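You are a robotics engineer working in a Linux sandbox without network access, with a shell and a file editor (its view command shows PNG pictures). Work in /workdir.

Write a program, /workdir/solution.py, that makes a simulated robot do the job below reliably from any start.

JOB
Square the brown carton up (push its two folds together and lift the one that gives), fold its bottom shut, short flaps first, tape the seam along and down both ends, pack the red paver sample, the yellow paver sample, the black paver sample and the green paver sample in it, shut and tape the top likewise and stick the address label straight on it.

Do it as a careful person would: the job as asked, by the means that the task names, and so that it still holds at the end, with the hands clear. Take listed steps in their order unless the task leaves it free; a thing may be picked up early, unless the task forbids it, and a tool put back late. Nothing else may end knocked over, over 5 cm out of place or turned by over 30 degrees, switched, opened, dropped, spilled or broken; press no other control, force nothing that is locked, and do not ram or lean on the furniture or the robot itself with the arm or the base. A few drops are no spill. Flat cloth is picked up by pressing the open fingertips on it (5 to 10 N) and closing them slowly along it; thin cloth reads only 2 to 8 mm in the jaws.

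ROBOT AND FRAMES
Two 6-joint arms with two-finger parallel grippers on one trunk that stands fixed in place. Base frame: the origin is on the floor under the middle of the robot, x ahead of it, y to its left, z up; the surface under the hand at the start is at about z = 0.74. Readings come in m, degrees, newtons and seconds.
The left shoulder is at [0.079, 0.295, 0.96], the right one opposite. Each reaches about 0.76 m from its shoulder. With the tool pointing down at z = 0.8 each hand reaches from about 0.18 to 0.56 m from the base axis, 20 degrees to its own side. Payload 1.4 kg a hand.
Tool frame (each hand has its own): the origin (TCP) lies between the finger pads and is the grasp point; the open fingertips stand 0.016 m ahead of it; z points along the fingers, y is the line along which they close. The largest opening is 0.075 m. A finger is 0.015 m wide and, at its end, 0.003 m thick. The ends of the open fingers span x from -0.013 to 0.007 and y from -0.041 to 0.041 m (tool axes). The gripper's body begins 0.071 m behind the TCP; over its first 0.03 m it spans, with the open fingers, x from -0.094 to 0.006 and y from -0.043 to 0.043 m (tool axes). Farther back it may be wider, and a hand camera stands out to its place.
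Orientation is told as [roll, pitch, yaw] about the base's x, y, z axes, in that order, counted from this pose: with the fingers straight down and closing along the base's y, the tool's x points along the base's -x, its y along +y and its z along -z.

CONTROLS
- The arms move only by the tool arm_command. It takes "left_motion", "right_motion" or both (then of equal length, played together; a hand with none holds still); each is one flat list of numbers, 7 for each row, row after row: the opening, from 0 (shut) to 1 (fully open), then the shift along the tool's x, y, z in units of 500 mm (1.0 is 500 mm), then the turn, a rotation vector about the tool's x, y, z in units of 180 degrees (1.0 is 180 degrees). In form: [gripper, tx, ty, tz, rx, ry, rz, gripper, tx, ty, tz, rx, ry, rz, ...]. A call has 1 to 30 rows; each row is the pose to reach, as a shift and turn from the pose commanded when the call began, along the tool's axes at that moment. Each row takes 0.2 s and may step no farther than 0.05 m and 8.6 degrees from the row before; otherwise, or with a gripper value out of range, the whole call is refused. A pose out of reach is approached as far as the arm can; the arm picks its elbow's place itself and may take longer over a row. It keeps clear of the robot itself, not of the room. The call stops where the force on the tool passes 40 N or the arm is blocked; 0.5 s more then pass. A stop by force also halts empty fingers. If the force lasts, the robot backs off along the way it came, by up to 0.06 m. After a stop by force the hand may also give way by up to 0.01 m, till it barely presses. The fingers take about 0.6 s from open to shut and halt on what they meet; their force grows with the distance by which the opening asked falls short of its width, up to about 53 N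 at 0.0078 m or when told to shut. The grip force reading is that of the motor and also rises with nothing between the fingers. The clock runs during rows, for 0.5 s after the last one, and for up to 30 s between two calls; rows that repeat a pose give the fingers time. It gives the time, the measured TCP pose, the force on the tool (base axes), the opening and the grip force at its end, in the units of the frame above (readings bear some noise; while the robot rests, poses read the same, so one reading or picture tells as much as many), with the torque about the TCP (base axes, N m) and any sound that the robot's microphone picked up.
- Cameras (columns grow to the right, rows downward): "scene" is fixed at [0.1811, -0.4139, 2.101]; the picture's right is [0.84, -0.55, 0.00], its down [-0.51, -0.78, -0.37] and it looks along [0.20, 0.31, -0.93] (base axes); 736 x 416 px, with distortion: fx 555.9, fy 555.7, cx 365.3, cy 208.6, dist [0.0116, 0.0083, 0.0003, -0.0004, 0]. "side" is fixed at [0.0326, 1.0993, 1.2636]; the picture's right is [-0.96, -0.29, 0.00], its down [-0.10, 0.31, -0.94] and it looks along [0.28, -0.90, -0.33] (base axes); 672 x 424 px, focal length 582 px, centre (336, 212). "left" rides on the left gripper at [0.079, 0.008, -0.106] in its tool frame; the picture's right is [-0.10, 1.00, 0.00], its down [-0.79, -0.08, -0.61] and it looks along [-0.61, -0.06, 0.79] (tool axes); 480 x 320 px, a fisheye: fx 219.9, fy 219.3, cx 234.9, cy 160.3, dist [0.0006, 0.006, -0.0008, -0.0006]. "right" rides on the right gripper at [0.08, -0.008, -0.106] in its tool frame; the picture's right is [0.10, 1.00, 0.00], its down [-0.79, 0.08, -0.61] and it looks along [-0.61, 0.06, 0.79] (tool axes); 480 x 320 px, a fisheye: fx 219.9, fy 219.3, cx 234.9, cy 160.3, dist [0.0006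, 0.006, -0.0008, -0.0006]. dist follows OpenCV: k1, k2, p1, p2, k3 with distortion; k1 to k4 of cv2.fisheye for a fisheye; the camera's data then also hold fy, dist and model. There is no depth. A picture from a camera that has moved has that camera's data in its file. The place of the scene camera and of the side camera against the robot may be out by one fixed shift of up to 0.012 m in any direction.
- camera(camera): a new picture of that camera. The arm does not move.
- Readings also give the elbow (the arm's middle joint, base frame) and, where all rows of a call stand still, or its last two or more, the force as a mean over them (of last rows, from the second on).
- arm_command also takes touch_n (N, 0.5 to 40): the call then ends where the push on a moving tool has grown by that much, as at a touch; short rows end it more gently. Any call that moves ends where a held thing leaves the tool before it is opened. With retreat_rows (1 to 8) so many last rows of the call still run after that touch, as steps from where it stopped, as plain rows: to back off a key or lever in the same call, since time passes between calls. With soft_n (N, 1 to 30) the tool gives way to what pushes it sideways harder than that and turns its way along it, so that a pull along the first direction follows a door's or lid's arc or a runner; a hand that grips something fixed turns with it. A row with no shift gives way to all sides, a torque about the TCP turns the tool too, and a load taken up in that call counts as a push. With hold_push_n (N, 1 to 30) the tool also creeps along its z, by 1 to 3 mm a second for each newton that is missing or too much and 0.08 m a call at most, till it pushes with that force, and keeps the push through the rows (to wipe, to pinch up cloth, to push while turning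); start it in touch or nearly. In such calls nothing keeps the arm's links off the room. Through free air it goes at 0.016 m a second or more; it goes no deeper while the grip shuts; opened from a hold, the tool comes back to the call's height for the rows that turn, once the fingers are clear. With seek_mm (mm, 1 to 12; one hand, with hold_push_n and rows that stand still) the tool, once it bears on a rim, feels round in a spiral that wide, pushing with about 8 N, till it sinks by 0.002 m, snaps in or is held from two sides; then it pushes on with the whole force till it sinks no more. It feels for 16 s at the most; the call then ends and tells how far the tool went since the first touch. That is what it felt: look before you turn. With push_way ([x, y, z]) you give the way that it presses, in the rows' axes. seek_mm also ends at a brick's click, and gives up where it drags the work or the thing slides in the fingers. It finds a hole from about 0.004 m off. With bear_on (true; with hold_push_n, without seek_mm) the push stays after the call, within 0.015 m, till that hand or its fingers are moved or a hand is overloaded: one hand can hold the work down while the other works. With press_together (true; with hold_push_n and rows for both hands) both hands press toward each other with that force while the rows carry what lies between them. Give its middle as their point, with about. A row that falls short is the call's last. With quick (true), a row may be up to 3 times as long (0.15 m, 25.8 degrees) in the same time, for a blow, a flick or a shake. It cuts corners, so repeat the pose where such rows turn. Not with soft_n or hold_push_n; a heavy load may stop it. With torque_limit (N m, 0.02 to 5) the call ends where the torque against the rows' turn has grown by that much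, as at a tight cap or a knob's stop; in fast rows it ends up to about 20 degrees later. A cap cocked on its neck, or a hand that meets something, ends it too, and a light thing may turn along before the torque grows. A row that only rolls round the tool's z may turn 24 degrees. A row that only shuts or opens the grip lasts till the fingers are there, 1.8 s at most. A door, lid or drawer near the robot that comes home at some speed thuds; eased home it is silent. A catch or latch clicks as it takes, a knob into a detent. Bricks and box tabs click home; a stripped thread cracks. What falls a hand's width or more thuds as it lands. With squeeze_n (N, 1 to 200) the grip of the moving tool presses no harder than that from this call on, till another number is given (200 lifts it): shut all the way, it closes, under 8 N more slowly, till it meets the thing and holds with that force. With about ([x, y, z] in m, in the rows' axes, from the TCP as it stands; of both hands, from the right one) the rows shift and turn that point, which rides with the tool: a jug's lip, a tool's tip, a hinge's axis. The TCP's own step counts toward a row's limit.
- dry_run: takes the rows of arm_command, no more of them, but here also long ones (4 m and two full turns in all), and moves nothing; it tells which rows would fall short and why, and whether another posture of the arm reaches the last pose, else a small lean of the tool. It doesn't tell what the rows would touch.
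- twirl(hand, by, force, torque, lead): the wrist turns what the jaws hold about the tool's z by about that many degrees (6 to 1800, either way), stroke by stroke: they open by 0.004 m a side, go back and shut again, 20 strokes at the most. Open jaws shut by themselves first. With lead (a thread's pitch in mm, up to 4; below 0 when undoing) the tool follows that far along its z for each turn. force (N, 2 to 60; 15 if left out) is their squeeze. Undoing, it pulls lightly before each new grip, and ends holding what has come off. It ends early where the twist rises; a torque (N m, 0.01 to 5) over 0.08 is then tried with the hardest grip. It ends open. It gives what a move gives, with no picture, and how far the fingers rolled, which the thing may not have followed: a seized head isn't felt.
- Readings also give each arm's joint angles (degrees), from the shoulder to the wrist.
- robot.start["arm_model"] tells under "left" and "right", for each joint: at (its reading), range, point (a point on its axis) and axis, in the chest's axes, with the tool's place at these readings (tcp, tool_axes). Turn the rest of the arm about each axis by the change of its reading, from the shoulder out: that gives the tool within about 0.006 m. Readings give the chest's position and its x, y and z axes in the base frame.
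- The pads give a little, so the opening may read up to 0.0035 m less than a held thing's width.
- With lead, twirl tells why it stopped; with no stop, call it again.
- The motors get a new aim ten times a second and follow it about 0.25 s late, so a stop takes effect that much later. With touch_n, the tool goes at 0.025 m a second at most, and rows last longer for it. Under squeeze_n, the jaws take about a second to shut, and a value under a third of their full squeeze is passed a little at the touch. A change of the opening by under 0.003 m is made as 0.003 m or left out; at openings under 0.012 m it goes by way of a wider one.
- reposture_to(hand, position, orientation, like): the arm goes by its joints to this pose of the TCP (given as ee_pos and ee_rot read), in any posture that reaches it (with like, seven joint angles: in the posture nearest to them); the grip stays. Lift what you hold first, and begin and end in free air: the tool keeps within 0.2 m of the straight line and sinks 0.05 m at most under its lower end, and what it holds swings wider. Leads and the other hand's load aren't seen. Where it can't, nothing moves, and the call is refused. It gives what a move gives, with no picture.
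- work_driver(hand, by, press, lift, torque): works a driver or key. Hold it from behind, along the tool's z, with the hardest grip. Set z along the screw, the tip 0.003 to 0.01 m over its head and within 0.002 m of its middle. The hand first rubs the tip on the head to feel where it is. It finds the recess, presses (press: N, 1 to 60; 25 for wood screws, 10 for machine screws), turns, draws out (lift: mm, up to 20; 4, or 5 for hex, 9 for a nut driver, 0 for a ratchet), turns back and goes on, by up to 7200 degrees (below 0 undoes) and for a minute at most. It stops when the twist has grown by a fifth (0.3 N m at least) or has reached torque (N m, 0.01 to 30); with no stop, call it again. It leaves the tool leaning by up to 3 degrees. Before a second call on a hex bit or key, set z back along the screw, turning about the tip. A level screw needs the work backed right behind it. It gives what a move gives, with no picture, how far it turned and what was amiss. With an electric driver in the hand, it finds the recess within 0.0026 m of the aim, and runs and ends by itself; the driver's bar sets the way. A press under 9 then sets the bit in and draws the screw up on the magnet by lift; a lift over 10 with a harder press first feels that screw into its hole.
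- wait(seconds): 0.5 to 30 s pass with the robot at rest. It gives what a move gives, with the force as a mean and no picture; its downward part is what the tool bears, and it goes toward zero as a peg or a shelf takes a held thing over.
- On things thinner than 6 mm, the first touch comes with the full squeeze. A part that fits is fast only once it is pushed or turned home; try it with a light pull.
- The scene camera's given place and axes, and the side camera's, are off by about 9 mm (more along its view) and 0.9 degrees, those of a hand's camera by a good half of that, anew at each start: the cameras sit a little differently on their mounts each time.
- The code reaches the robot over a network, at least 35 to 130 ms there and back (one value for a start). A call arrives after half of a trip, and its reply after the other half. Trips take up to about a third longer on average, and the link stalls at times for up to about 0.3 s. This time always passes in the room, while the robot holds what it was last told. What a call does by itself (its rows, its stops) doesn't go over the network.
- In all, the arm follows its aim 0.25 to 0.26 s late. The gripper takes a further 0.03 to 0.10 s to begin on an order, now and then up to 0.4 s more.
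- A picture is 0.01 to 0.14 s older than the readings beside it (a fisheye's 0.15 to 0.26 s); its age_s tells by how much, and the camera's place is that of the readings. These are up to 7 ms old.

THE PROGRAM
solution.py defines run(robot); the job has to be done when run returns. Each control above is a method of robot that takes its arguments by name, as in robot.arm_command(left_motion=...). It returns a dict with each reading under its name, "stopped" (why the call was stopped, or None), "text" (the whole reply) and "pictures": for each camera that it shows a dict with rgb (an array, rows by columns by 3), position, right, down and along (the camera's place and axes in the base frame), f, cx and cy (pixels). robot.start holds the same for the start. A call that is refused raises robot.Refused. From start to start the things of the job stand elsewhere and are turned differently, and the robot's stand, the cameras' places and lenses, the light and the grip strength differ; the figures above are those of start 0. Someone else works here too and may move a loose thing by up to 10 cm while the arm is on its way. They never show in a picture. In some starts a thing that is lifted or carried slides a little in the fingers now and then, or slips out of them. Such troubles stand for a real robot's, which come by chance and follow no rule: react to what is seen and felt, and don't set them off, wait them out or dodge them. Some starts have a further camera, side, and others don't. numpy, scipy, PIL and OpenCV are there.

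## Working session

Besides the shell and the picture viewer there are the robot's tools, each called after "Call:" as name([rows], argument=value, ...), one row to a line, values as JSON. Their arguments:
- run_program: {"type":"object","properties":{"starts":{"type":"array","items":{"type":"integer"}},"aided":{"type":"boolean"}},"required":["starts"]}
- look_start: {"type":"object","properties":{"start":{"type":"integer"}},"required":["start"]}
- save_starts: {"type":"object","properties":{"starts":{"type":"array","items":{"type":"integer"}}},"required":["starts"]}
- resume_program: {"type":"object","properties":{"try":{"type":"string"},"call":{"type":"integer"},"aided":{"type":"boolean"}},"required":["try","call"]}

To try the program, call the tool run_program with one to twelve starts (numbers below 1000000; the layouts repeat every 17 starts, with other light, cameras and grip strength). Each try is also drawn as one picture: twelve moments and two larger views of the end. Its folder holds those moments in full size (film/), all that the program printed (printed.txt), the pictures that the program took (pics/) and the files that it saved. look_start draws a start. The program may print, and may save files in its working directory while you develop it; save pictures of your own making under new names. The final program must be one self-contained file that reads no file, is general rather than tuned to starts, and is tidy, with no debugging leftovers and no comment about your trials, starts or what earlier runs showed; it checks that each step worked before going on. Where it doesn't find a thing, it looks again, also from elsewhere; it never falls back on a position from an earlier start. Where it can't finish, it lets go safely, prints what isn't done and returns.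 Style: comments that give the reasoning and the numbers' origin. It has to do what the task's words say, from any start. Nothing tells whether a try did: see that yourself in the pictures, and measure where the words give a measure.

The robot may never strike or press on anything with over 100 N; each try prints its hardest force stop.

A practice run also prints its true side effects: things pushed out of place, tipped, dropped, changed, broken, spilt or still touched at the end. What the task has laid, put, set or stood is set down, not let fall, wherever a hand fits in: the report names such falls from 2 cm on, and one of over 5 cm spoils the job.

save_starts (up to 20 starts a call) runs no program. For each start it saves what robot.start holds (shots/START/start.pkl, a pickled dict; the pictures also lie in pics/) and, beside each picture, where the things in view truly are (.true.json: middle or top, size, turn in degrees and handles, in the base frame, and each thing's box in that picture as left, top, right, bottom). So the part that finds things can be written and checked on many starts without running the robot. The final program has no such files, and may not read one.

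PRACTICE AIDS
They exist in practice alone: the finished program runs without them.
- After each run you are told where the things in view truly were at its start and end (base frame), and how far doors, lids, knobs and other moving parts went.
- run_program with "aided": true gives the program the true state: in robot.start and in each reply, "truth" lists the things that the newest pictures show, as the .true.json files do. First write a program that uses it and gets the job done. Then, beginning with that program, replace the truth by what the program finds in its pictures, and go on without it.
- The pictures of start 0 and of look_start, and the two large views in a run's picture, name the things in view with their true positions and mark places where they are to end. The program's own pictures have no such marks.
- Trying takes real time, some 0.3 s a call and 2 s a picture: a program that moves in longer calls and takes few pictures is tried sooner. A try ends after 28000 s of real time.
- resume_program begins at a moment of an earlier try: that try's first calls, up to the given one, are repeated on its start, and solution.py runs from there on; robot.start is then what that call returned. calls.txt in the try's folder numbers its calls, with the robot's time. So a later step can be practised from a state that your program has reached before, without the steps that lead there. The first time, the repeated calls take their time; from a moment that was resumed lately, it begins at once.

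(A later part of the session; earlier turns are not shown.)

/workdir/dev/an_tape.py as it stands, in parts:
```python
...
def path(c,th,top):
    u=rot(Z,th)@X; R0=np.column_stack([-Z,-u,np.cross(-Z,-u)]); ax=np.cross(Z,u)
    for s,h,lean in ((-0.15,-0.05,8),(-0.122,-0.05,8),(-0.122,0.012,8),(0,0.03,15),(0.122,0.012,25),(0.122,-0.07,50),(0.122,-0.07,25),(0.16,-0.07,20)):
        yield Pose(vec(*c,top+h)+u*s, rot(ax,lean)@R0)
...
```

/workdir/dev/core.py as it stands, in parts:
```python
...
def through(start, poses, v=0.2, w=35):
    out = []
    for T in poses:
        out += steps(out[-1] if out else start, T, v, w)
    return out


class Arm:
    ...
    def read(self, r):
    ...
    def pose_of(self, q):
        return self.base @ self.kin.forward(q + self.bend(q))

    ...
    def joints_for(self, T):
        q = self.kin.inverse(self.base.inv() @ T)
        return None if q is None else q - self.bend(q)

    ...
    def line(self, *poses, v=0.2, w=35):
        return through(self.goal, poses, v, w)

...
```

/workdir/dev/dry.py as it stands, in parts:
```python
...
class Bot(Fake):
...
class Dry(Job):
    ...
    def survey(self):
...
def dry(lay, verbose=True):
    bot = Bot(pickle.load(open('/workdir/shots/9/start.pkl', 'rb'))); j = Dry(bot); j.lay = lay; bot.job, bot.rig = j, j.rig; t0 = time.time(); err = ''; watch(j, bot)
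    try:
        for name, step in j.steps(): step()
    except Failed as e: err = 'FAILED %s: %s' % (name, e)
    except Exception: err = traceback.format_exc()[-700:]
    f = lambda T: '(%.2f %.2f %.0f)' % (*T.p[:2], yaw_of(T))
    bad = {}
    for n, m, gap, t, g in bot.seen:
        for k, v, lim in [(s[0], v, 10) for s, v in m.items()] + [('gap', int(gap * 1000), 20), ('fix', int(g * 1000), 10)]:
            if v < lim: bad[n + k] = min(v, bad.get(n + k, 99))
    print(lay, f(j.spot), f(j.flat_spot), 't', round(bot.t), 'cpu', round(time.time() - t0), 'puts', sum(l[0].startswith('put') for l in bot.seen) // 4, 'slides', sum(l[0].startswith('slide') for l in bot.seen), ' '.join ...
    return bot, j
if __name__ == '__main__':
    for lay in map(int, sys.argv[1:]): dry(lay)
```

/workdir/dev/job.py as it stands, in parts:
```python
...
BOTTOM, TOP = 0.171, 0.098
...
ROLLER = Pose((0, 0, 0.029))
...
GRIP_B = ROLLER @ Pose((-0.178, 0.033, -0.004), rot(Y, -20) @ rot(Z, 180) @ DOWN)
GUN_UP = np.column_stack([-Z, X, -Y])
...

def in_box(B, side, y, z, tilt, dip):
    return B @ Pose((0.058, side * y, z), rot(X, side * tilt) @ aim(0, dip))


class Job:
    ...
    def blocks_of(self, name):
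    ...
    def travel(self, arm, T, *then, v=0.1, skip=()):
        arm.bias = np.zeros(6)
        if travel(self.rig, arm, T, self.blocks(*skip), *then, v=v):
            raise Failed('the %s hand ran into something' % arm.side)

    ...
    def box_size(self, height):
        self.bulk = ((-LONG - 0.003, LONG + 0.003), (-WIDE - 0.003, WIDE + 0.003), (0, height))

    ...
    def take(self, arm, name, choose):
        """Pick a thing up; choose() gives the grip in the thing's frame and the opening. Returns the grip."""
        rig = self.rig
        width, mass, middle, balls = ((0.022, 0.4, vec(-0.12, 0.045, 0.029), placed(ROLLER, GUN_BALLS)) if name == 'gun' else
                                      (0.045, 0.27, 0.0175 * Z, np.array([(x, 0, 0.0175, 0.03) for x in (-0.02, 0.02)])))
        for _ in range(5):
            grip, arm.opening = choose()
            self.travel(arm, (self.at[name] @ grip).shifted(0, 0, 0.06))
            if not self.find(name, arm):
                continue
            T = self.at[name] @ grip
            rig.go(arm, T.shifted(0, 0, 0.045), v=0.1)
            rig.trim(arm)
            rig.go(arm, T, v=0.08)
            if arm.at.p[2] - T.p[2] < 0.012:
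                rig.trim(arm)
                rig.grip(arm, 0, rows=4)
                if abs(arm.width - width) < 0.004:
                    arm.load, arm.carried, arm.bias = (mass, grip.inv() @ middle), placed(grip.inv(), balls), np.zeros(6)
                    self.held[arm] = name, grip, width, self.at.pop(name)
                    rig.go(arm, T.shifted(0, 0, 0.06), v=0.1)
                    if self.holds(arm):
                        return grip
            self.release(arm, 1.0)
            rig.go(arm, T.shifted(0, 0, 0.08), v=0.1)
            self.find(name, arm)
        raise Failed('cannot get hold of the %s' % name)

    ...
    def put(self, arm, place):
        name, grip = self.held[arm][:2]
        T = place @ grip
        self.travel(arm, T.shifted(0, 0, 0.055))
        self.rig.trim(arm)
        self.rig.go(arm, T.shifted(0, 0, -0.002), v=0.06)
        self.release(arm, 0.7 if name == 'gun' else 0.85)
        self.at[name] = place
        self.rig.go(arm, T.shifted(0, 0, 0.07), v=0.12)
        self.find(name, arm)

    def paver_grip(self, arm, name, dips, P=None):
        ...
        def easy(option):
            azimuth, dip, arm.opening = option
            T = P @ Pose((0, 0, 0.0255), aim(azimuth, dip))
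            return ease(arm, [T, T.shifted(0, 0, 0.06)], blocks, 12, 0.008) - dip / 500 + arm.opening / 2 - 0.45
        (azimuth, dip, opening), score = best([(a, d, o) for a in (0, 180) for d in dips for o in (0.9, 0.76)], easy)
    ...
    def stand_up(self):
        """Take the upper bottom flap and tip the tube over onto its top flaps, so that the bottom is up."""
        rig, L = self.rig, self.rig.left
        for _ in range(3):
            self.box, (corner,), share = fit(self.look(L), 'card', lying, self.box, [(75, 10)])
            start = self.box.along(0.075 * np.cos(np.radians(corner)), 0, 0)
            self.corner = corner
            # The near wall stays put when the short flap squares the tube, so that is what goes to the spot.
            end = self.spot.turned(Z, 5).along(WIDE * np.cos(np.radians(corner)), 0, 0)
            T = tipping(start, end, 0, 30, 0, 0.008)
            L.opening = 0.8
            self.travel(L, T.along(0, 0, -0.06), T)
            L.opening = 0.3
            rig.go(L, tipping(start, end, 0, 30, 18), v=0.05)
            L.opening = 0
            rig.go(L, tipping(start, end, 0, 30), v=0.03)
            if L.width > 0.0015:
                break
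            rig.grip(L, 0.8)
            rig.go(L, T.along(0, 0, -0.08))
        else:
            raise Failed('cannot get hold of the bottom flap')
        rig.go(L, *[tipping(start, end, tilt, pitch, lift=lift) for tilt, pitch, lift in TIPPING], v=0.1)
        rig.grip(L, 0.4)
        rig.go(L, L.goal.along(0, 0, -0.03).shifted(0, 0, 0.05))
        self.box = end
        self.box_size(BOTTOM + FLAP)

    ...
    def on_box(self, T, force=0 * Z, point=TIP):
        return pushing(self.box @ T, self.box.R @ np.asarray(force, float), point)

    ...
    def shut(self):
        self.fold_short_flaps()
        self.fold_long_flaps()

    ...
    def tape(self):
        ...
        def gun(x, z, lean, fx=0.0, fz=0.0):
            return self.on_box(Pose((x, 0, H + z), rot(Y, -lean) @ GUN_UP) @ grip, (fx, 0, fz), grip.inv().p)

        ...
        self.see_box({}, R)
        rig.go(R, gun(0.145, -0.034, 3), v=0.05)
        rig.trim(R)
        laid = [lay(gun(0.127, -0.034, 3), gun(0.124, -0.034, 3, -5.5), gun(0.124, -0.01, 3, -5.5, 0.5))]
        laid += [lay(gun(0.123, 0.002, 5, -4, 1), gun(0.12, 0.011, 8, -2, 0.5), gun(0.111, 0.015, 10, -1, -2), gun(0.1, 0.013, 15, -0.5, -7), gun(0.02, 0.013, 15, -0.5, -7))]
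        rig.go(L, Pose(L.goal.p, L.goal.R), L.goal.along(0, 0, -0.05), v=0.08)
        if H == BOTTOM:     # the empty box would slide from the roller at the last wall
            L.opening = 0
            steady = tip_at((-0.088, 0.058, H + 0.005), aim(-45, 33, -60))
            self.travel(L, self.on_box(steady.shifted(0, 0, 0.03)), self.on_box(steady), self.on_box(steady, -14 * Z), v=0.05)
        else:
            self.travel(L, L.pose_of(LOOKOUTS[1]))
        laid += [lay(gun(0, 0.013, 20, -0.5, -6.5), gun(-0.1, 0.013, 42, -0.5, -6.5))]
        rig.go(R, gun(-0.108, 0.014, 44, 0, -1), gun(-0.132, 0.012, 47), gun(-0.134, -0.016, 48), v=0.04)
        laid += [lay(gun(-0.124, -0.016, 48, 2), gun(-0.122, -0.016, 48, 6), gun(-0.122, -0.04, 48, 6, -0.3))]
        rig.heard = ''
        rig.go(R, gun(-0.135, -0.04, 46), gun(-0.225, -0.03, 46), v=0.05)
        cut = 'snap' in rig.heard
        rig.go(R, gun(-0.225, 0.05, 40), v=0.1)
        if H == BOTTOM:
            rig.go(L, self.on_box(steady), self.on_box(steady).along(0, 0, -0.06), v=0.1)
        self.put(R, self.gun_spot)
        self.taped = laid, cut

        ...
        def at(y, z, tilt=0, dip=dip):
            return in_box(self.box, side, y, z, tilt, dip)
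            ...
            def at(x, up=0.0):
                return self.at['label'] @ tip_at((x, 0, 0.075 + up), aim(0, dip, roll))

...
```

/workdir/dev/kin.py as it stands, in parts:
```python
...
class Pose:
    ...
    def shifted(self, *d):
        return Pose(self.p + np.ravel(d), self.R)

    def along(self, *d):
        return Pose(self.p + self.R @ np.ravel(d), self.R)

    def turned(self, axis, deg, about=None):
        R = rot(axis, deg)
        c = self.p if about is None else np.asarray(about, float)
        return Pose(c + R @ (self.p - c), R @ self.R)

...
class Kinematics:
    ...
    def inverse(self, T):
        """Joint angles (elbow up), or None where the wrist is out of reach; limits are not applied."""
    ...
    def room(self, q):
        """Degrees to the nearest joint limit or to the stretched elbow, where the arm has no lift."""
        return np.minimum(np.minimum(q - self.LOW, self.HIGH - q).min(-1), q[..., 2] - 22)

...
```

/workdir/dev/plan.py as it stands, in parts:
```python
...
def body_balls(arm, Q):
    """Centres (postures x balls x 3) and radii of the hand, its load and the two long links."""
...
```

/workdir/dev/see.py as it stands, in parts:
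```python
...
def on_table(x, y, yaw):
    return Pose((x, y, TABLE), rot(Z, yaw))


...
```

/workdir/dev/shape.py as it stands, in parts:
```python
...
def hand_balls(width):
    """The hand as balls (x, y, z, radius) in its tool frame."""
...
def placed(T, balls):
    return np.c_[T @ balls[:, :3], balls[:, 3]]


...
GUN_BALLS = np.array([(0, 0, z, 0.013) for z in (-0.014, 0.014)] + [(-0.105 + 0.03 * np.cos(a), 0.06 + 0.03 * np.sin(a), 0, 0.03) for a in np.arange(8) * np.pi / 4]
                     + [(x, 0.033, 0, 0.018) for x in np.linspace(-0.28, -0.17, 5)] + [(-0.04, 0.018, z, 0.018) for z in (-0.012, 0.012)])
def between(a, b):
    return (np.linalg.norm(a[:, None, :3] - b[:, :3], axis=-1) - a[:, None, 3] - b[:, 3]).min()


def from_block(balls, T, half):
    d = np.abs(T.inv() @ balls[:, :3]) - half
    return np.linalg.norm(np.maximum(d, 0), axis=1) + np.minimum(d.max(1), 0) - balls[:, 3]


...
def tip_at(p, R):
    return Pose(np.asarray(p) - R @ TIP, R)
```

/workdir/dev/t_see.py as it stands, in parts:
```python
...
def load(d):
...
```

```bash
cd /workdir/dev; cp job.py job_v0.py; python - <<'E'
s=open('job.py').read()
def rep(a,b,n=1):
    global s
    assert s.count(a)>=1,a
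    s=s.replace(a,b)
rep("steady = tip_at((-0.088, 0.058, H + 0.005), aim(-45, 33, -60))","steady = tip_at((-0.09, 0.064, H + 0.005), aim(-35, 28, -30))")
rep("self.on_box(steady, -14 * Z)","self.on_box(steady, -12 * Z)")
rep("self.spot.turned(Z, 5)","self.spot.turned(Z, 7)")
rep("gun(-0.135, -0.04, 46), gun(-0.225, -0.03, 46)","gun(-0.135, -0.04, 46), gun(-0.215, -0.03, 40)")
rep("gun(-0.225, 0.05, 40)","gun(-0.215, 0.05, 40)")
rep("def in_box(B,","def above(T, share=1.0):\n    \"\"\"Up from a grip, and a little back along the fingers.\"\"\"\n    return T.along(0, 0, -0.045 * share).shifted(0, 0, 0.025 * share)\n\n\ndef in_box(B,")
rep("self.travel(arm, (self.at[name] @ grip).shifted(0, 0, 0.06))","self.travel(arm, above(self.at[name] @ grip))")
rep("rig.go(arm, T.shifted(0, 0, 0.045), v=0.1)","rig.go(arm, above(T, 0.75), v=0.1)")
rep("rig.go(arm, T.shifted(0, 0, 0.06), v=0.1)","rig.go(arm, above(T), v=0.1)")
rep("rig.go(arm, T.shifted(0, 0, 0.08), v=0.1)","rig.go(arm, above(T, 1.3), v=0.1)")
rep("self.travel(arm, T.shifted(0, 0, 0.055))","self.travel(arm, above(T))")
rep("self.rig.go(arm, T.shifted(0, 0, -0.002), v=0.06)","self.rig.go(arm, T.shifted(0, 0, 0.012), T.shifted(0, 0, -0.002), v=0.06)")
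rep("self.rig.go(arm, T.shifted(0, 0, 0.07), v=0.12)","self.rig.go(arm, above(T, 1.1), v=0.12)")
rep("[T, T.shifted(0, 0, 0.06)]","[T, above(T)]")
open('job.py','w').write(s)
E
(python dry.py 0 1 2 3 4 5 6 7 8 > /tmp/d1.txt 2>&1 &  python dry.py 9 10 11 12 13 14 15 16 > /tmp/d2.txt 2>&1; wait); cat /tmp/d1.txt /tmp/d2.txt
```

```text
0 (0.41 -0.08 -52) (0.45 -0.17 -80) t 654 cpu 20 puts 5 slides 8 put:267fix=-1 fold_long_flaps:490r=3 tape:562gap=19 tape:564gap=19 take:245fix=3 tape:555l=2 tape:558fix=2 tape:560fix=1 label:640l=8 
1 (0.41 -0.08 -52) (0.45 -0.19 -70) t 257 cpu 16 puts 2 slides 4 put:267fix=-1 slide_carton:376r=8 fold_long_flaps:490r=3 take:232r=9 take:245r=9 tape:562gap=19 tape:564gap=19 FAILED tape the bottom: the right hand finds no free way
2 (0.41 -0.08 -52) (0.45 -0.17 -80) t 355 cpu 14 puts 3 slides 4 put:267fix=-1 fold_long_flaps:490r=3 tape:562gap=19 tape:564gap=19 FAILED pack the black paver: no hand can reach the black paver
3 (0.41 -0.08 -52) (0.45 -0.19 -80) t 69 cpu 9 puts 2 slides 3 put:267fix=-1 slide_carton:375l=4 slide_carton:375fix=5 FAILED square the carton up: the left hand cannot reach (0.5499 -0.1207 0.7539 | -42.0 0.0 17.0)
4 (0.41 -0.08 -52) (0.45 -0.13 -80) t 233 cpu 15 puts 1 slides 4 fold_long_flaps:490r=3 tape:562gap=19 tape:564gap=19 FAILED tape the bottom: the right hand finds no free way
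5 (0.41 -0.08 -52) (0.45 -0.11 -80) t 278 cpu 22 puts 3 slides 4 put:267fix=-1 fold_long_flaps:490r=3 tape:562gap=19 tape:564gap=19 FAILED tape the bottom: the right hand finds no free way
6 (0.44 -0.08 -52) (0.47 -0.15 -80) t 6 cpu 1 puts 0 slides 0  FAILED make room: the right hand cannot reach its place
7 (0.41 -0.08 -52) (0.45 -0.13 -80) t 257 cpu 17 puts 2 slides 4 put:267fix=0 fold_long_flaps:490r=3 tape:562gap=19 tape:564gap=19 FAILED tape the bottom: the right hand finds no free way
8 (0.43 -0.08 -52) (0.47 -0.11 -80) t 182 cpu 8 puts 3 slides 4 put:267fix=-1 fold_short_flaps:463r=9 fold_short_flaps:465r=7 FAILED fold the bottom shut: the right hand cannot reach (0.5026 -0.1116 1.0329 | 7.7 -32.2 65.8)
9 (0.41 -0.08 -52) (0.45 -0.13 -80) t 234 cpu 14 puts 1 slides 4 fold_long_flaps:490r=3 tape:562gap=19 tape:564gap=19 FAILED tape the bottom: the right hand finds no free way
10 (0.41 -0.09 -52) (0.43 -0.21 -70) t 205 cpu 6 puts 2 slides 4 take:238fix=6 put:265fix=-6 put:267fix=-2 put:270fix=-9 fold_long_flaps:490r=3 FAILED tape the bottom: the right hand cannot reach its place
11 (0.41 -0.08 -52) (0.47 -0.13 -80) t 256 cpu 16 puts 2 slides 4 put:267fix=-1 fold_long_flaps:490r=3 tape:562gap=19 tape:564gap=19 FAILED tape the bottom: the right hand finds no free way
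12 (0.44 -0.08 -52) (0.47 -0.11 -80) t 184 cpu 8 puts 3 slides 4 put:267fix=-1 fold_short_flaps:463r=6 fold_short_flaps:464r=8 fold_short_flaps:465r=-5 fold_short_flaps:466r=6 FAILED fold the bottom shut: the right hand cannot reach (0.5126 -0.1116 1.0129 | 7.7 -32.2 65.8)
13 (0.41 -0.08 -52) (0.45 -0.15 -80) t 277 cpu 19 puts 3 slides 4 put:267fix=-2 put:265fix=1 put:270fix=0 fold_long_flaps:490r=3 tape:562gap=19 tape:564gap=19 FAILED tape the bottom: the right hand finds no free way
14 (0.44 -0.08 -52) (0.47 -0.21 -80) t 29 cpu 3 puts 1 slides 0 put:267fix=-1 FAILED make room: the right hand cannot reach its place
15 (0.39 -0.09 -52) (0.43 -0.21 -70) t 246 cpu 17 puts 3 slides 8 take:238fix=7 put:267fix=-2 fold_long_flaps:484fix=-1 fold_long_flaps:487fix=-1 fold_long_flaps:490r=8 fold_long_flaps:491fix=2 fold_long_flaps:494fix=2 fold_long_flaps:495fix=9 FAILED tape the bottom: the right hand cannot reach its place
16 (0.40 -0.08 -52) (0.45 -0.19 -60) t 72 cpu 10 puts 3 slides 0 put:267fix=-1 FAILED square the carton up: the hands cannot reach two edges of the flat carton
```

```bash
cd /workdir/dev; cat > lay_draw.py <<'E'
import sys; sys.path.insert(0,'/workdir/dev')
from dry import *
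def draw(j, title, S=520):
    im = np.full((int(0.72*S), int(1.25*S), 3), 255, np.uint8)
    px = lambda P: np.int32(np.stack([(0.47 - np.asarray(P)[..., 1]) * S, (0.85 - np.asarray(P)[..., 0]) * S], -1))
    for x in np.arange(0.2, 0.85, 0.1): cv2.line(im, tuple(px([x, 1, 0])), tuple(px([x, -1, 0])), (230,)*3)
    for y in np.arange(-0.7, 0.5, 0.1): cv2.line(im, tuple(px([0, y, 0])), tuple(px([1, y, 0])), (230,)*3 if abs(y)>0.01 else (170,)*3)
    for x in (j.edge, j.wall): cv2.line(im, tuple(px([x, 1, 0])), tuple(px([x, -1, 0])), (0, 120, 0))
    col = dict(red=(0,0,255), yellow=(0,200,220), black=(0,0,0), green=(0,160,0), carton=(40,90,160), gun=(200,0,200), label=(200,100,0))
    def rect(T, h, c, w=2): cv2.polylines(im, [px(T @ (np.array([(1,1,0),(1,-1,0),(-1,-1,0),(-1,1,0)]) * h))], True, c, w)
    for n in j.at:
        for T, h in j.blocks_of(n): rect(T, h, col[n])
    if getattr(j,'box',None): rect(j.box, vec(LONG, WIDE, 0), (40,90,160))
    cv2.putText(im, title, (5, 20), 0, 0.7, (0,0,0), 2)
    return im
if __name__ == '__main__':
    ims=[]
    for lay in range(17):
        bot = Bot(pickle.load(open('/workdir/shots/9/start.pkl', 'rb'))); j = Dry(bot); j.lay = lay; bot.job, bot.rig = j, j.rig; j.survey(); ims.append(draw(j, str(lay)))
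    ims.append(ims[0]*0)
    cv2.imwrite('/workdir/v/lay.png', np.vstack([np.hstack(ims[i:i+3]) for i in range(0,18,3)]))
E
python lay_draw.py
```

```text
(no output)
```

View /workdir/v/lay.png

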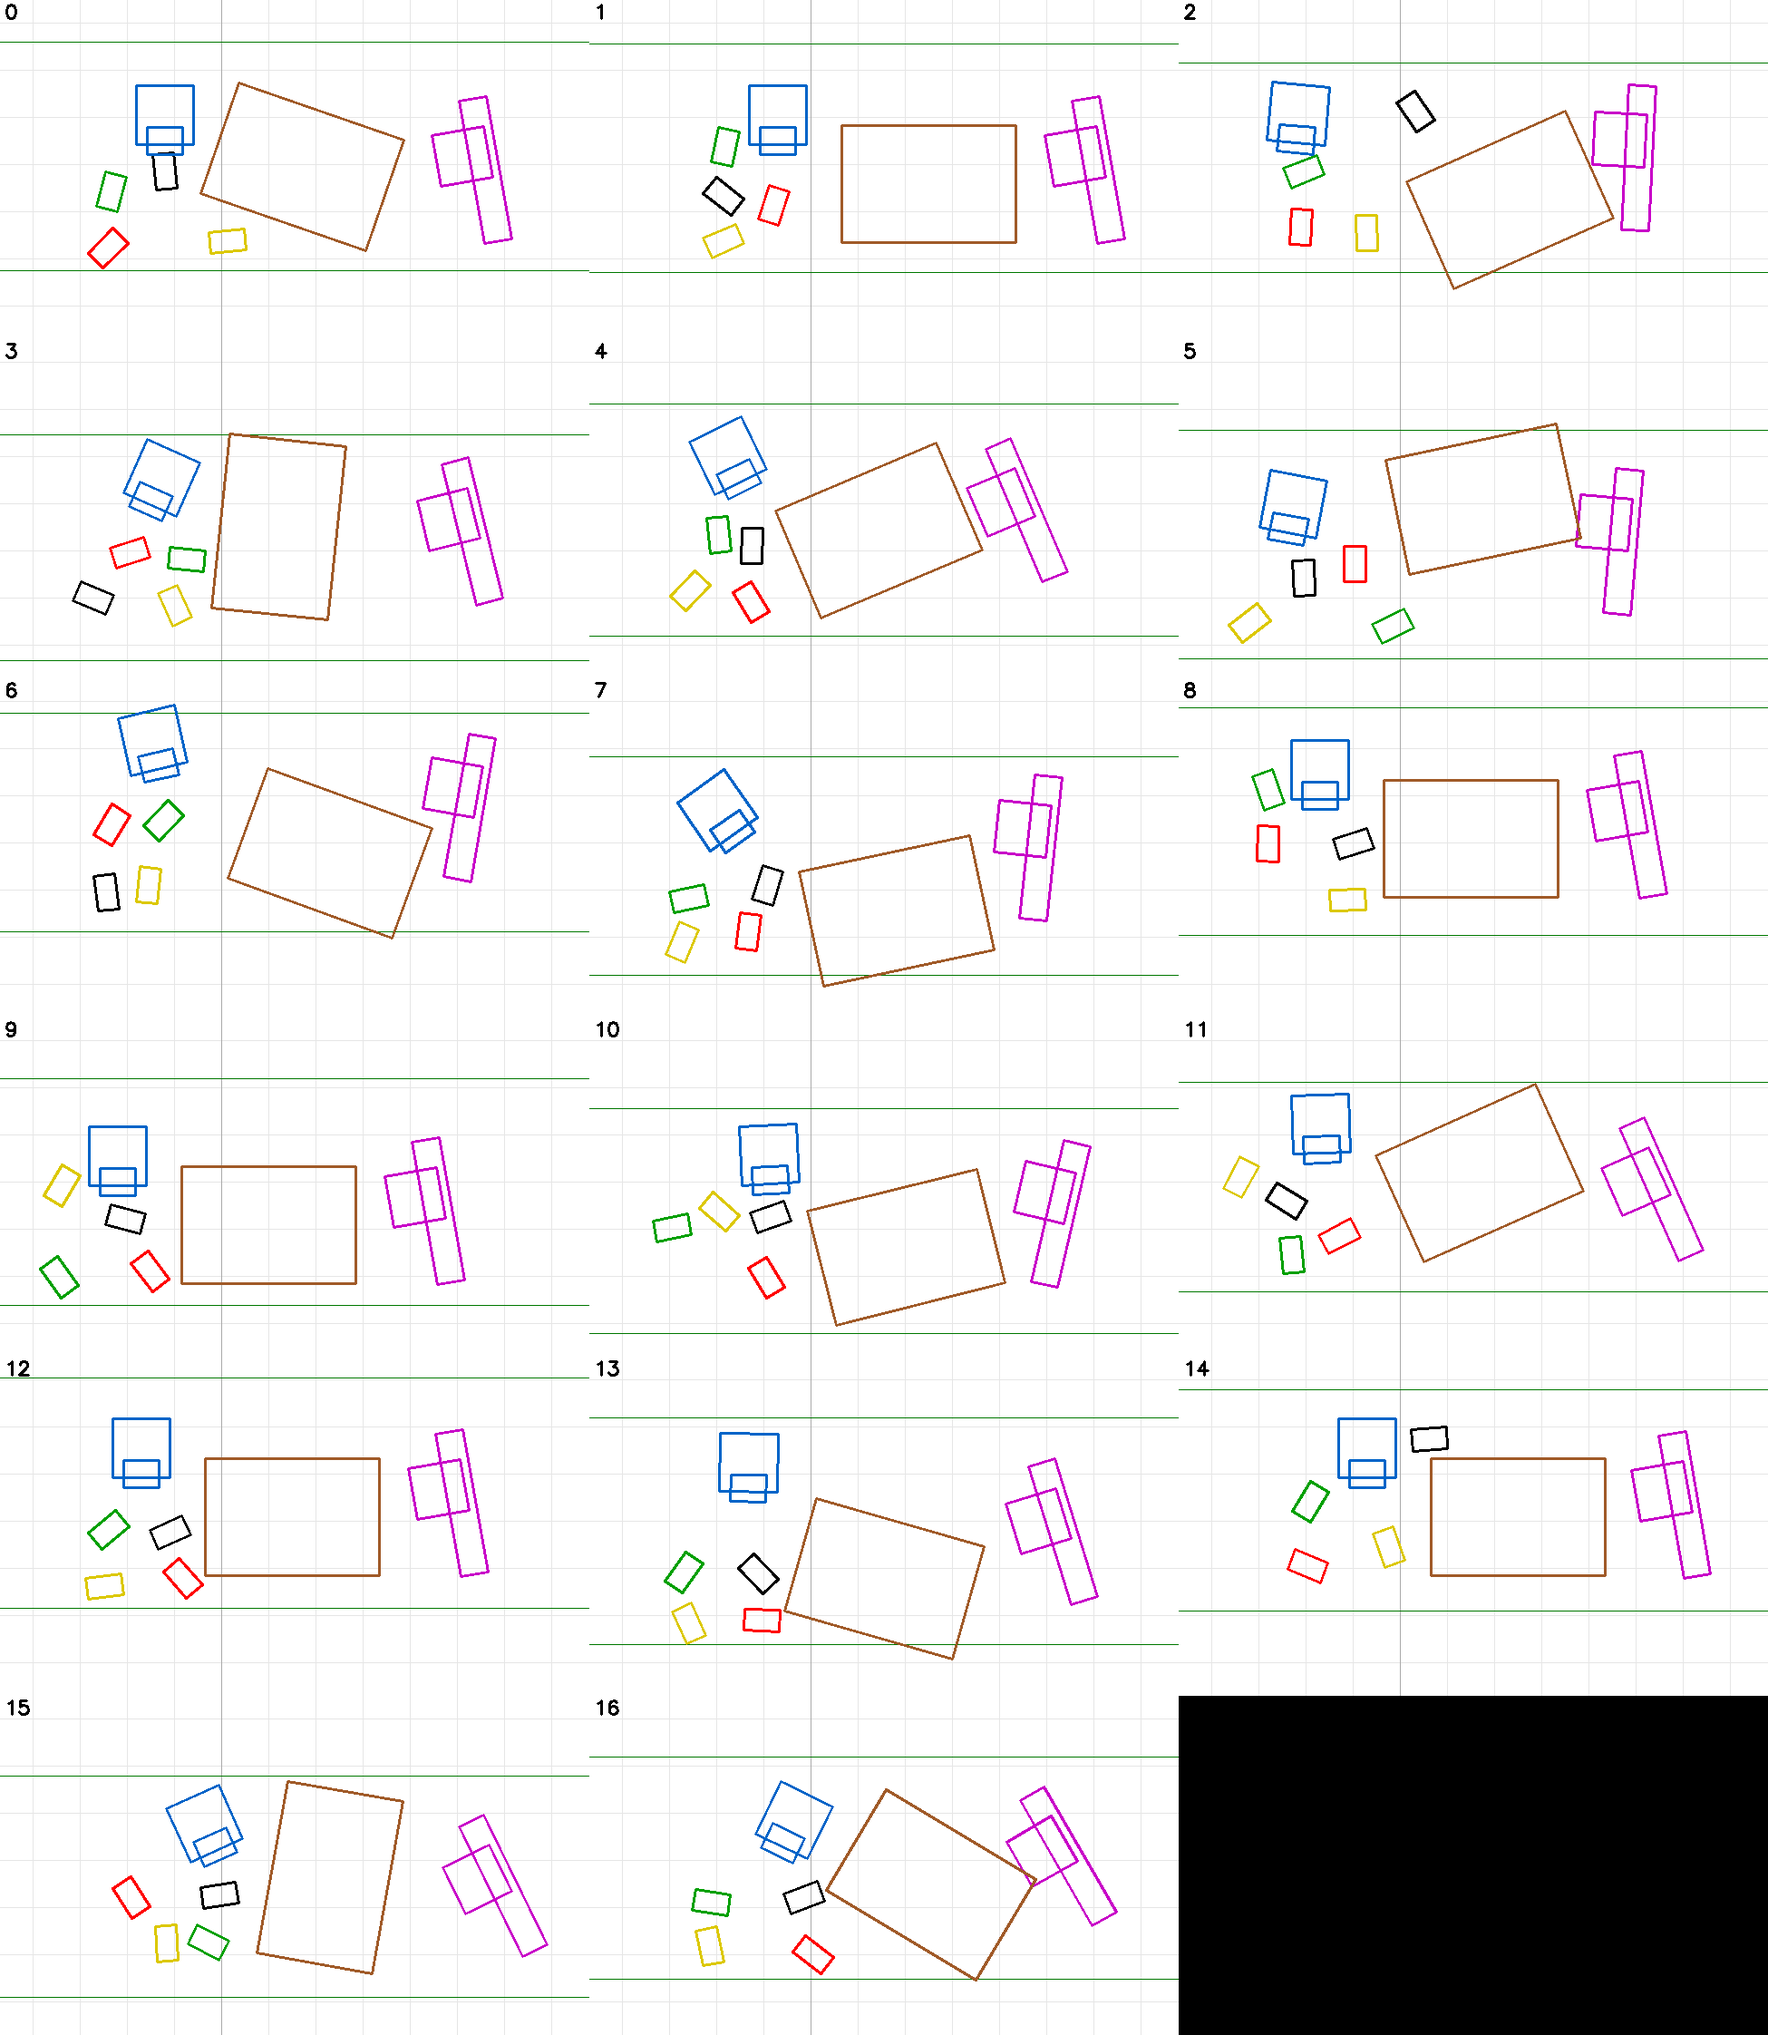

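```bash
cd /workdir/dev; python - <<'E'
s=open('dry.py').read()
s=s.replace("except Failed as e: err = 'FAILED %s: %s' % (name, e)","except Failed as e: err = 'FAILED %s %s: %s' % (name, [f'{f.name}:{f.lineno}' for f in traceback.extract_tb(e.__traceback__) if f.filename.endswith('job.py')], e)")
open('dry.py','w').write(s)
E
(python dry.py 4 6 14 > /tmp/d1.txt 2>&1 &  python dry.py 10 15 > /tmp/d2.txt 2>&1; wait); cat /tmp/d1.txt /tmp/d2.txt | sed 's/ t .*FAILED/ /'; sed -n '232p;267p;490p;555p;562,566p' job.py
```

```text
4 (0.41 -0.08 -52) (0.45 -0.13 -80)  tape the bottom ['tape:565', 'put:265', 'travel:158']: the right hand finds no free way
6 (0.44 -0.08 -52) (0.47 -0.15 -80)  make room ['make_room:332', 'take:232', 'travel:158']: the right hand cannot reach its place
14 (0.44 -0.08 -52) (0.47 -0.21 -80)  make room ['make_room:332', 'take:232', 'travel:158']: the right hand cannot reach its place
10 (0.41 -0.09 -52) (0.43 -0.21 -70)  tape the bottom ['tape:534', 'take:232', 'travel:158']: the right hand cannot reach its place
15 (0.39 -0.09 -52) (0.43 -0.21 -70)  tape the bottom ['tape:534', 'take:232', 'travel:158']: the right hand cannot reach its place
            self.travel(arm, above(self.at[name] @ grip))
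        self.rig.go(arm, T.shifted(0, 0, 0.012), T.shifted(0, 0, -0.002), v=0.06)
        rig.go(R, F('right', 80, 0.045, 0.035, hold), F('right', 80, 0.045, 0.035, hold).shifted(0, 0, 0.10), v=0.12)
            self.travel(L, L.pose_of(LOOKOUTS[1]))
        rig.go(R, gun(-0.215, 0.05, 40), v=0.1)
        if H == BOTTOM:
            rig.go(L, self.on_box(steady), self.on_box(steady).along(0, 0, -0.06), v=0.1)
        self.put(R, self.gun_spot)
        self.taped = laid, cut
```

```bash
cd /workdir/dev; cat > rec.py <<'E'
"""Record the box-frame poses of the box stages, to judge other places of the box."""
import sys; sys.path.insert(0,'/workdir/dev')
from dry import *
import plan
def record():
    bot = Bot(pickle.load(open('/workdir/shots/9/start.pkl', 'rb'))); j = Dry(bot); j.lay = 0; bot.job, bot.rig = j, j.rig; j.survey()
    rig = j.rig; out = []
    j.spot = on_table(0.41,-0.08,-52); j.gun_spot = j.at['gun']; j.box = j.spot.turned(Z,7); j.corner = 90; j.box_size(0.25)
    def move(paths, **kw):
        f = sys._getframe(1)
        while not f.f_code.co_filename.endswith('job.py') or f.f_code.co_name in ('travel', 'park', 'release', 'lay'): f = f.f_back
        n = max(map(len, paths.values()))
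        for i in sorted({*range(0,n,3), n-1}):
            T = {a: paths[a][min(i,len(paths[a])-1)] if a in paths else a.goal for a in rig.arms}
            out.append((('B' if j.H == BOTTOM else 'T') + f'{f.f_code.co_name[:9]}:{f.f_lineno}', [(j.box.inv() @ T[a], a in paths, a.opening, a.carried, getattr(T[a],'bears',None)) for a in rig.arms]))
        for a,p in paths.items(): a.goal = p[-1]; a.q = a.joints_for(a.goal) if a.joints_for(a.goal) is not None else a.q; a.width=0.0026
    rig.move = move
    job.travel = lambda rig, arm, T, blocks, *then, v=0.1: rig.move({arm: [T] + through(T, then, v)})
    def take(arm, name, choose): 
        g = choose()[0]; arm.carried = placed(g.inv(), placed(ROLLER, GUN_BALLS)); return g
    def put(arm, place): arm.carried = np.zeros((0,4)); arm.goal = arm.pose_of(PARK)
    j.take, j.put = take, put
    j.shut(); j.tape(); j.H = TOP; j.shut(); j.tape()
    return j, out
def judge(j, out, B, pre='B', lim=14):
    res = {}
    for n, pair in out:
        if not n.startswith(pre): continue
        for a, (T, moved, o, c, bears) in zip(j.rig.arms, pair):
            if moved:
                q = a.kin.inverse(B @ T)
                if q is None: m, w = -99, 'x'
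                else:
                    d = np.r_[np.minimum(q - a.kin.LOW, a.kin.HIGH - q), q[2]-22]; m, w = d.min(), '123456e'[d.argmin()]
                k = n + a.side[0]
                if m < res.get(k, (lim,))[0]: res[k] = (m, w)
    return ' '.join(f'{k[1:]}={m:.0f}{w}' for k,(m,w) in res.items())
if __name__ == '__main__':
    j, out = record()
    for x,y,yaw in [(0.41,-0.08,-45),(0.425,-0.08,-45),(0.425,-0.12,-45),(0.425,-0.16,-45),(0.425,-0.08,-52),(0.425,-0.12,-52),(0.425,-0.12,-60),(0.38,-0.08,-45),(0.38,-0.12,-45),(0.38,-0.12,-52)]:
        print(x,y,yaw, judge(j,out,on_table(x,y,yaw)))
    for x,y,yaw in [(0.41,-0.08,-52),(0.44,-0.08,-52),(0.41,-0.12,-52)]:
        print('TOP',x,y,yaw, judge(j,out,on_table(x,y,yaw),'T'))
E
python rec.py; sed -n '458,470p' job.py
```

```text
0.41 -0.08 -45 fold_shor:463r=144 fold_long:490r=44
0.425 -0.08 -45 fold_shor:463r=114 fold_shor:464r=134 fold_shor:465r=104 fold_shor:466r=134 fold_long:490r=-54
0.425 -0.12 -45 fold_shor:463r=74 fold_shor:464r=104 fold_shor:465r=84 fold_shor:466r=124 fold_long:490r=-34 fold_long:492r=134
0.425 -0.16 -45 fold_shor:463r=24 fold_shor:464r=64 fold_shor:465r=54 fold_shor:466r=94 fold_shor:470l=146 fold_long:490r=-54 fold_long:492r=104
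0.425 -0.08 -52 fold_long:490r=84
0.425 -0.12 -52 fold_long:490r=74
0.425 -0.12 -60 
0.38 -0.08 -45 fold_long:490r=114
0.38 -0.12 -45 fold_shor:470l=116 fold_shor:472l=126 fold_shor:474l=146 fold_long:490r=94
0.38 -0.12 -52 
TOP 0.41 -0.08 -52 tape:555l=24
TOP 0.44 -0.08 -52 tape:555l=04
TOP 0.41 -0.12 -52 tape:555l=24
        self.travel(L, P(pinch('near', 0, H, 0.11)), P(pinch('near', 0, H)))
        rig.grip(L, 0)
        if L.width < 0.0015:
            raise Failed('the left hand missed the near flap')
        push, hold, other = aim(120, 60, 25), aim(125, 57, 12), aim(20, 58, -75)
        self.travel(R, F('right', 0, 0.055, -0.04, push, off=0.04))
        rig.go(R, *[F('right', a, 0.055, -0.04, push, f) for a, f in ((0, 0), (15, 2), (30, 3), (45, 3), (60, 3), (70, 3))], v=0.06)
        rig.go(R, F('right', 45, 0.055, -0.04, push), F('right', 25, 0.06, -0.04, push, off=0.01), F('right', 25, 0.055, 0.035, hold, off=0.015), v=0.1)
        rig.go(R, *[F('right', a, r, 0.035, hold, f) for a, r, f in ((40, 0.05, 1), (60, 0.048, 3), (80, 0.045, 4), (103, 0.042, 6))], v=0.06)
        rig.grip(L, 0.3)
        rig.go(L, P(pinch('near', 0, H, 0.11)), v=0.12)
        L.opening = 0
        rig.go(L, F('left', 0, 0.11, -0.03, other, off=0.03), F('left', 0, 0.057, -0.02, other, off=0.025), v=0.12)
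```

```bash
cd /workdir/dev; cat > s6.py <<'E'
import sys; sys.path.insert(0,'/workdir/dev')
from dry import *
bot = Bot(pickle.load(open('/workdir/shots/9/start.pkl', 'rb'))); j = Dry(bot); L,R = j.rig.arms; H=BOTTOM
grip = ROLLER.inv() @ GRIP_B
R.carried = placed(grip.inv(), GUN_BALLS); R.opening=0.3; L.opening=0
gun = lambda B,x,z,lean: B @ Pose((x,0,H+z), rot(Y,-lean)@GUN_UP) @ grip
RP = [(0,0.013,20),(-0.05,0.013,31),(-0.1,0.013,42),(-0.132,0.012,47),(-0.134,-0.016,48),(-0.122,-0.04,48)]
def balls(a,T):
    q=a.joints_for(T)
    if q is None: return None,-99
    C,r=body_balls(a,q); return np.c_[C[0],r], a.kin.room(q)
for yaw in (-47,-50,-53):
  Bs=[on_table(x,-0.08,yaw+d) for x in (0.40,0.425) for d in (-3,3)]
  RB=[np.concatenate([balls(R,gun(B,*p))[0] for p in RP]) for B in Bs]
  res=[]
  for x in (-0.09,-0.06,-0.03):
   for az in (-65,-55,-45,-35,-25):
    for dip in (22,28,34,40):
     for roll in (-90,-60,-30,0,30):
      T=tip_at((x,0.062,H+0.005),aim(az,dip,roll)); g=1;m=99
      hb=placed(T,hand_balls(0)); low=from_block(hb[2:][hb[2:,3]>0.0045],Pose((0,0,H/2)),vec(LONG,WIDE,H/2)).min()
      if low<0.001: continue
      for B,rb in zip(Bs,RB):
        for S in (T,T.along(0,0,-0.05)):
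          b,mm=balls(L,B@S); m=min(m,mm)
          if b is not None: g=min(g,between(b,rb))
      if m>12: res.append((round(g*1000),int(m),x,az,dip,roll,round(low*1000)))
  print(yaw,sorted(res)[::-1][:6])
E
python s6.py
```

```text
-47 [(32, 26, -0.09, -45, 28, -90, 5), (32, 20, -0.09, -45, 22, -90, 3), (31, 20, -0.09, -45, 22, -60, 4), (30, 24, -0.09, -35, 22, -60, 4), (29, 32, -0.09, -45, 34, -90, 7), (29, 26, -0.09, -45, 28, -60, 6)]
-50 [(24, 22, -0.09, -35, 22, -90, 3), (23, 19, -0.09, -45, 22, -90, 3), (19, 26, -0.09, -45, 28, -90, 5), (19, 20, -0.09, -45, 22, -30, 6), (19, 20, -0.09, -45, 22, -60, 4), (18, 22, -0.09, -35, 22, -60, 4)]
-53 [(12, 20, -0.09, -35, 22, -90, 3), (10, 27, -0.09, -35, 28, -90, 5), (9, 20, -0.09, -45, 22, -90, 3), (7, 25, -0.09, -25, 22, -90, 3), (7, 21, -0.09, -35, 22, -60, 4), (7, 21, -0.09, -45, 28, -90, 5)]
```

```bash
cd /workdir/dev; cat > s7.py <<'E'
exec(open('s6.py').read().split('for yaw in')[0])
for yaw in (-45,-53):
  B=on_table(0.41,-0.08,yaw)
  for p in RP[2:]:
    rb=balls(R,gun(B,*p))[0]
    T=B@tip_at((-0.09,0.062,H+0.005),aim(-45,28,-90)); lb=balls(L,T)[0]
    D=np.linalg.norm(lb[:,None,:3]-rb[:,:3],axis=-1)-lb[:,None,3]-rb[:,3]
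    i,k=np.unravel_index(D.argmin(),D.shape); print(yaw,p,round(D.min()*1000),'L ball',i,len(lb),(B.inv()@lb[i,:3]).round(3),'R ball',k,len(rb),(B.inv()@rb[k,:3]).round(3),rb[k,3], 'own', round(D[:,:28].min()*1000))
E
python s7.py; ls ../runs/057*/ | head -30
```

```text
-45 (-0.1, 0.013, 42) 32 L ball 0 40 [-0.089  0.063  0.183] R ball 28 57 [-0.102  0.017  0.188] 0.013 own 94
-45 (-0.132, 0.012, 47) 48 L ball 0 40 [-0.089  0.063  0.183] R ball 28 57 [-0.134  0.016  0.187] 0.013 own 84
-45 (-0.134, -0.016, 48) 38 L ball 25 40 [-0.229  0.08   0.238] R ball 36 57 [-0.193  0.001  0.252] 0.03 own 64
-45 (-0.122, -0.04, 48) 38 L ball 25 40 [-0.229  0.08   0.238] R ball 35 57 [-0.191  0.001  0.248] 0.03 own 47
-53 (-0.1, 0.013, 42) 32 L ball 0 40 [-0.089  0.063  0.183] R ball 28 57 [-0.102  0.016  0.188] 0.013 own 77
-53 (-0.132, 0.012, 47) 23 L ball 34 40 [-0.347  0.074  0.42 ] R ball 38 57 [-0.314 -0.     0.404] 0.018 own 47
-53 (-0.134, -0.016, 48) 29 L ball 32 40 [-0.396  0.037  0.398] R ball 38 57 [-0.32  -0.     0.373] 0.018 own 48
-53 (-0.122, -0.04, 48) 38 L ball 25 40 [-0.229  0.08   0.238] R ball 35 57 [-0.191  0.001  0.249] 0.03 own 48
calls.txt
ck_cut.pkl
film
film.png
log.txt
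p465_off_left.pk
p465_off_left.png
p466_off_side.pk
p466_off_side.png
pics
printed.txt
solution.py
trace.txt
```

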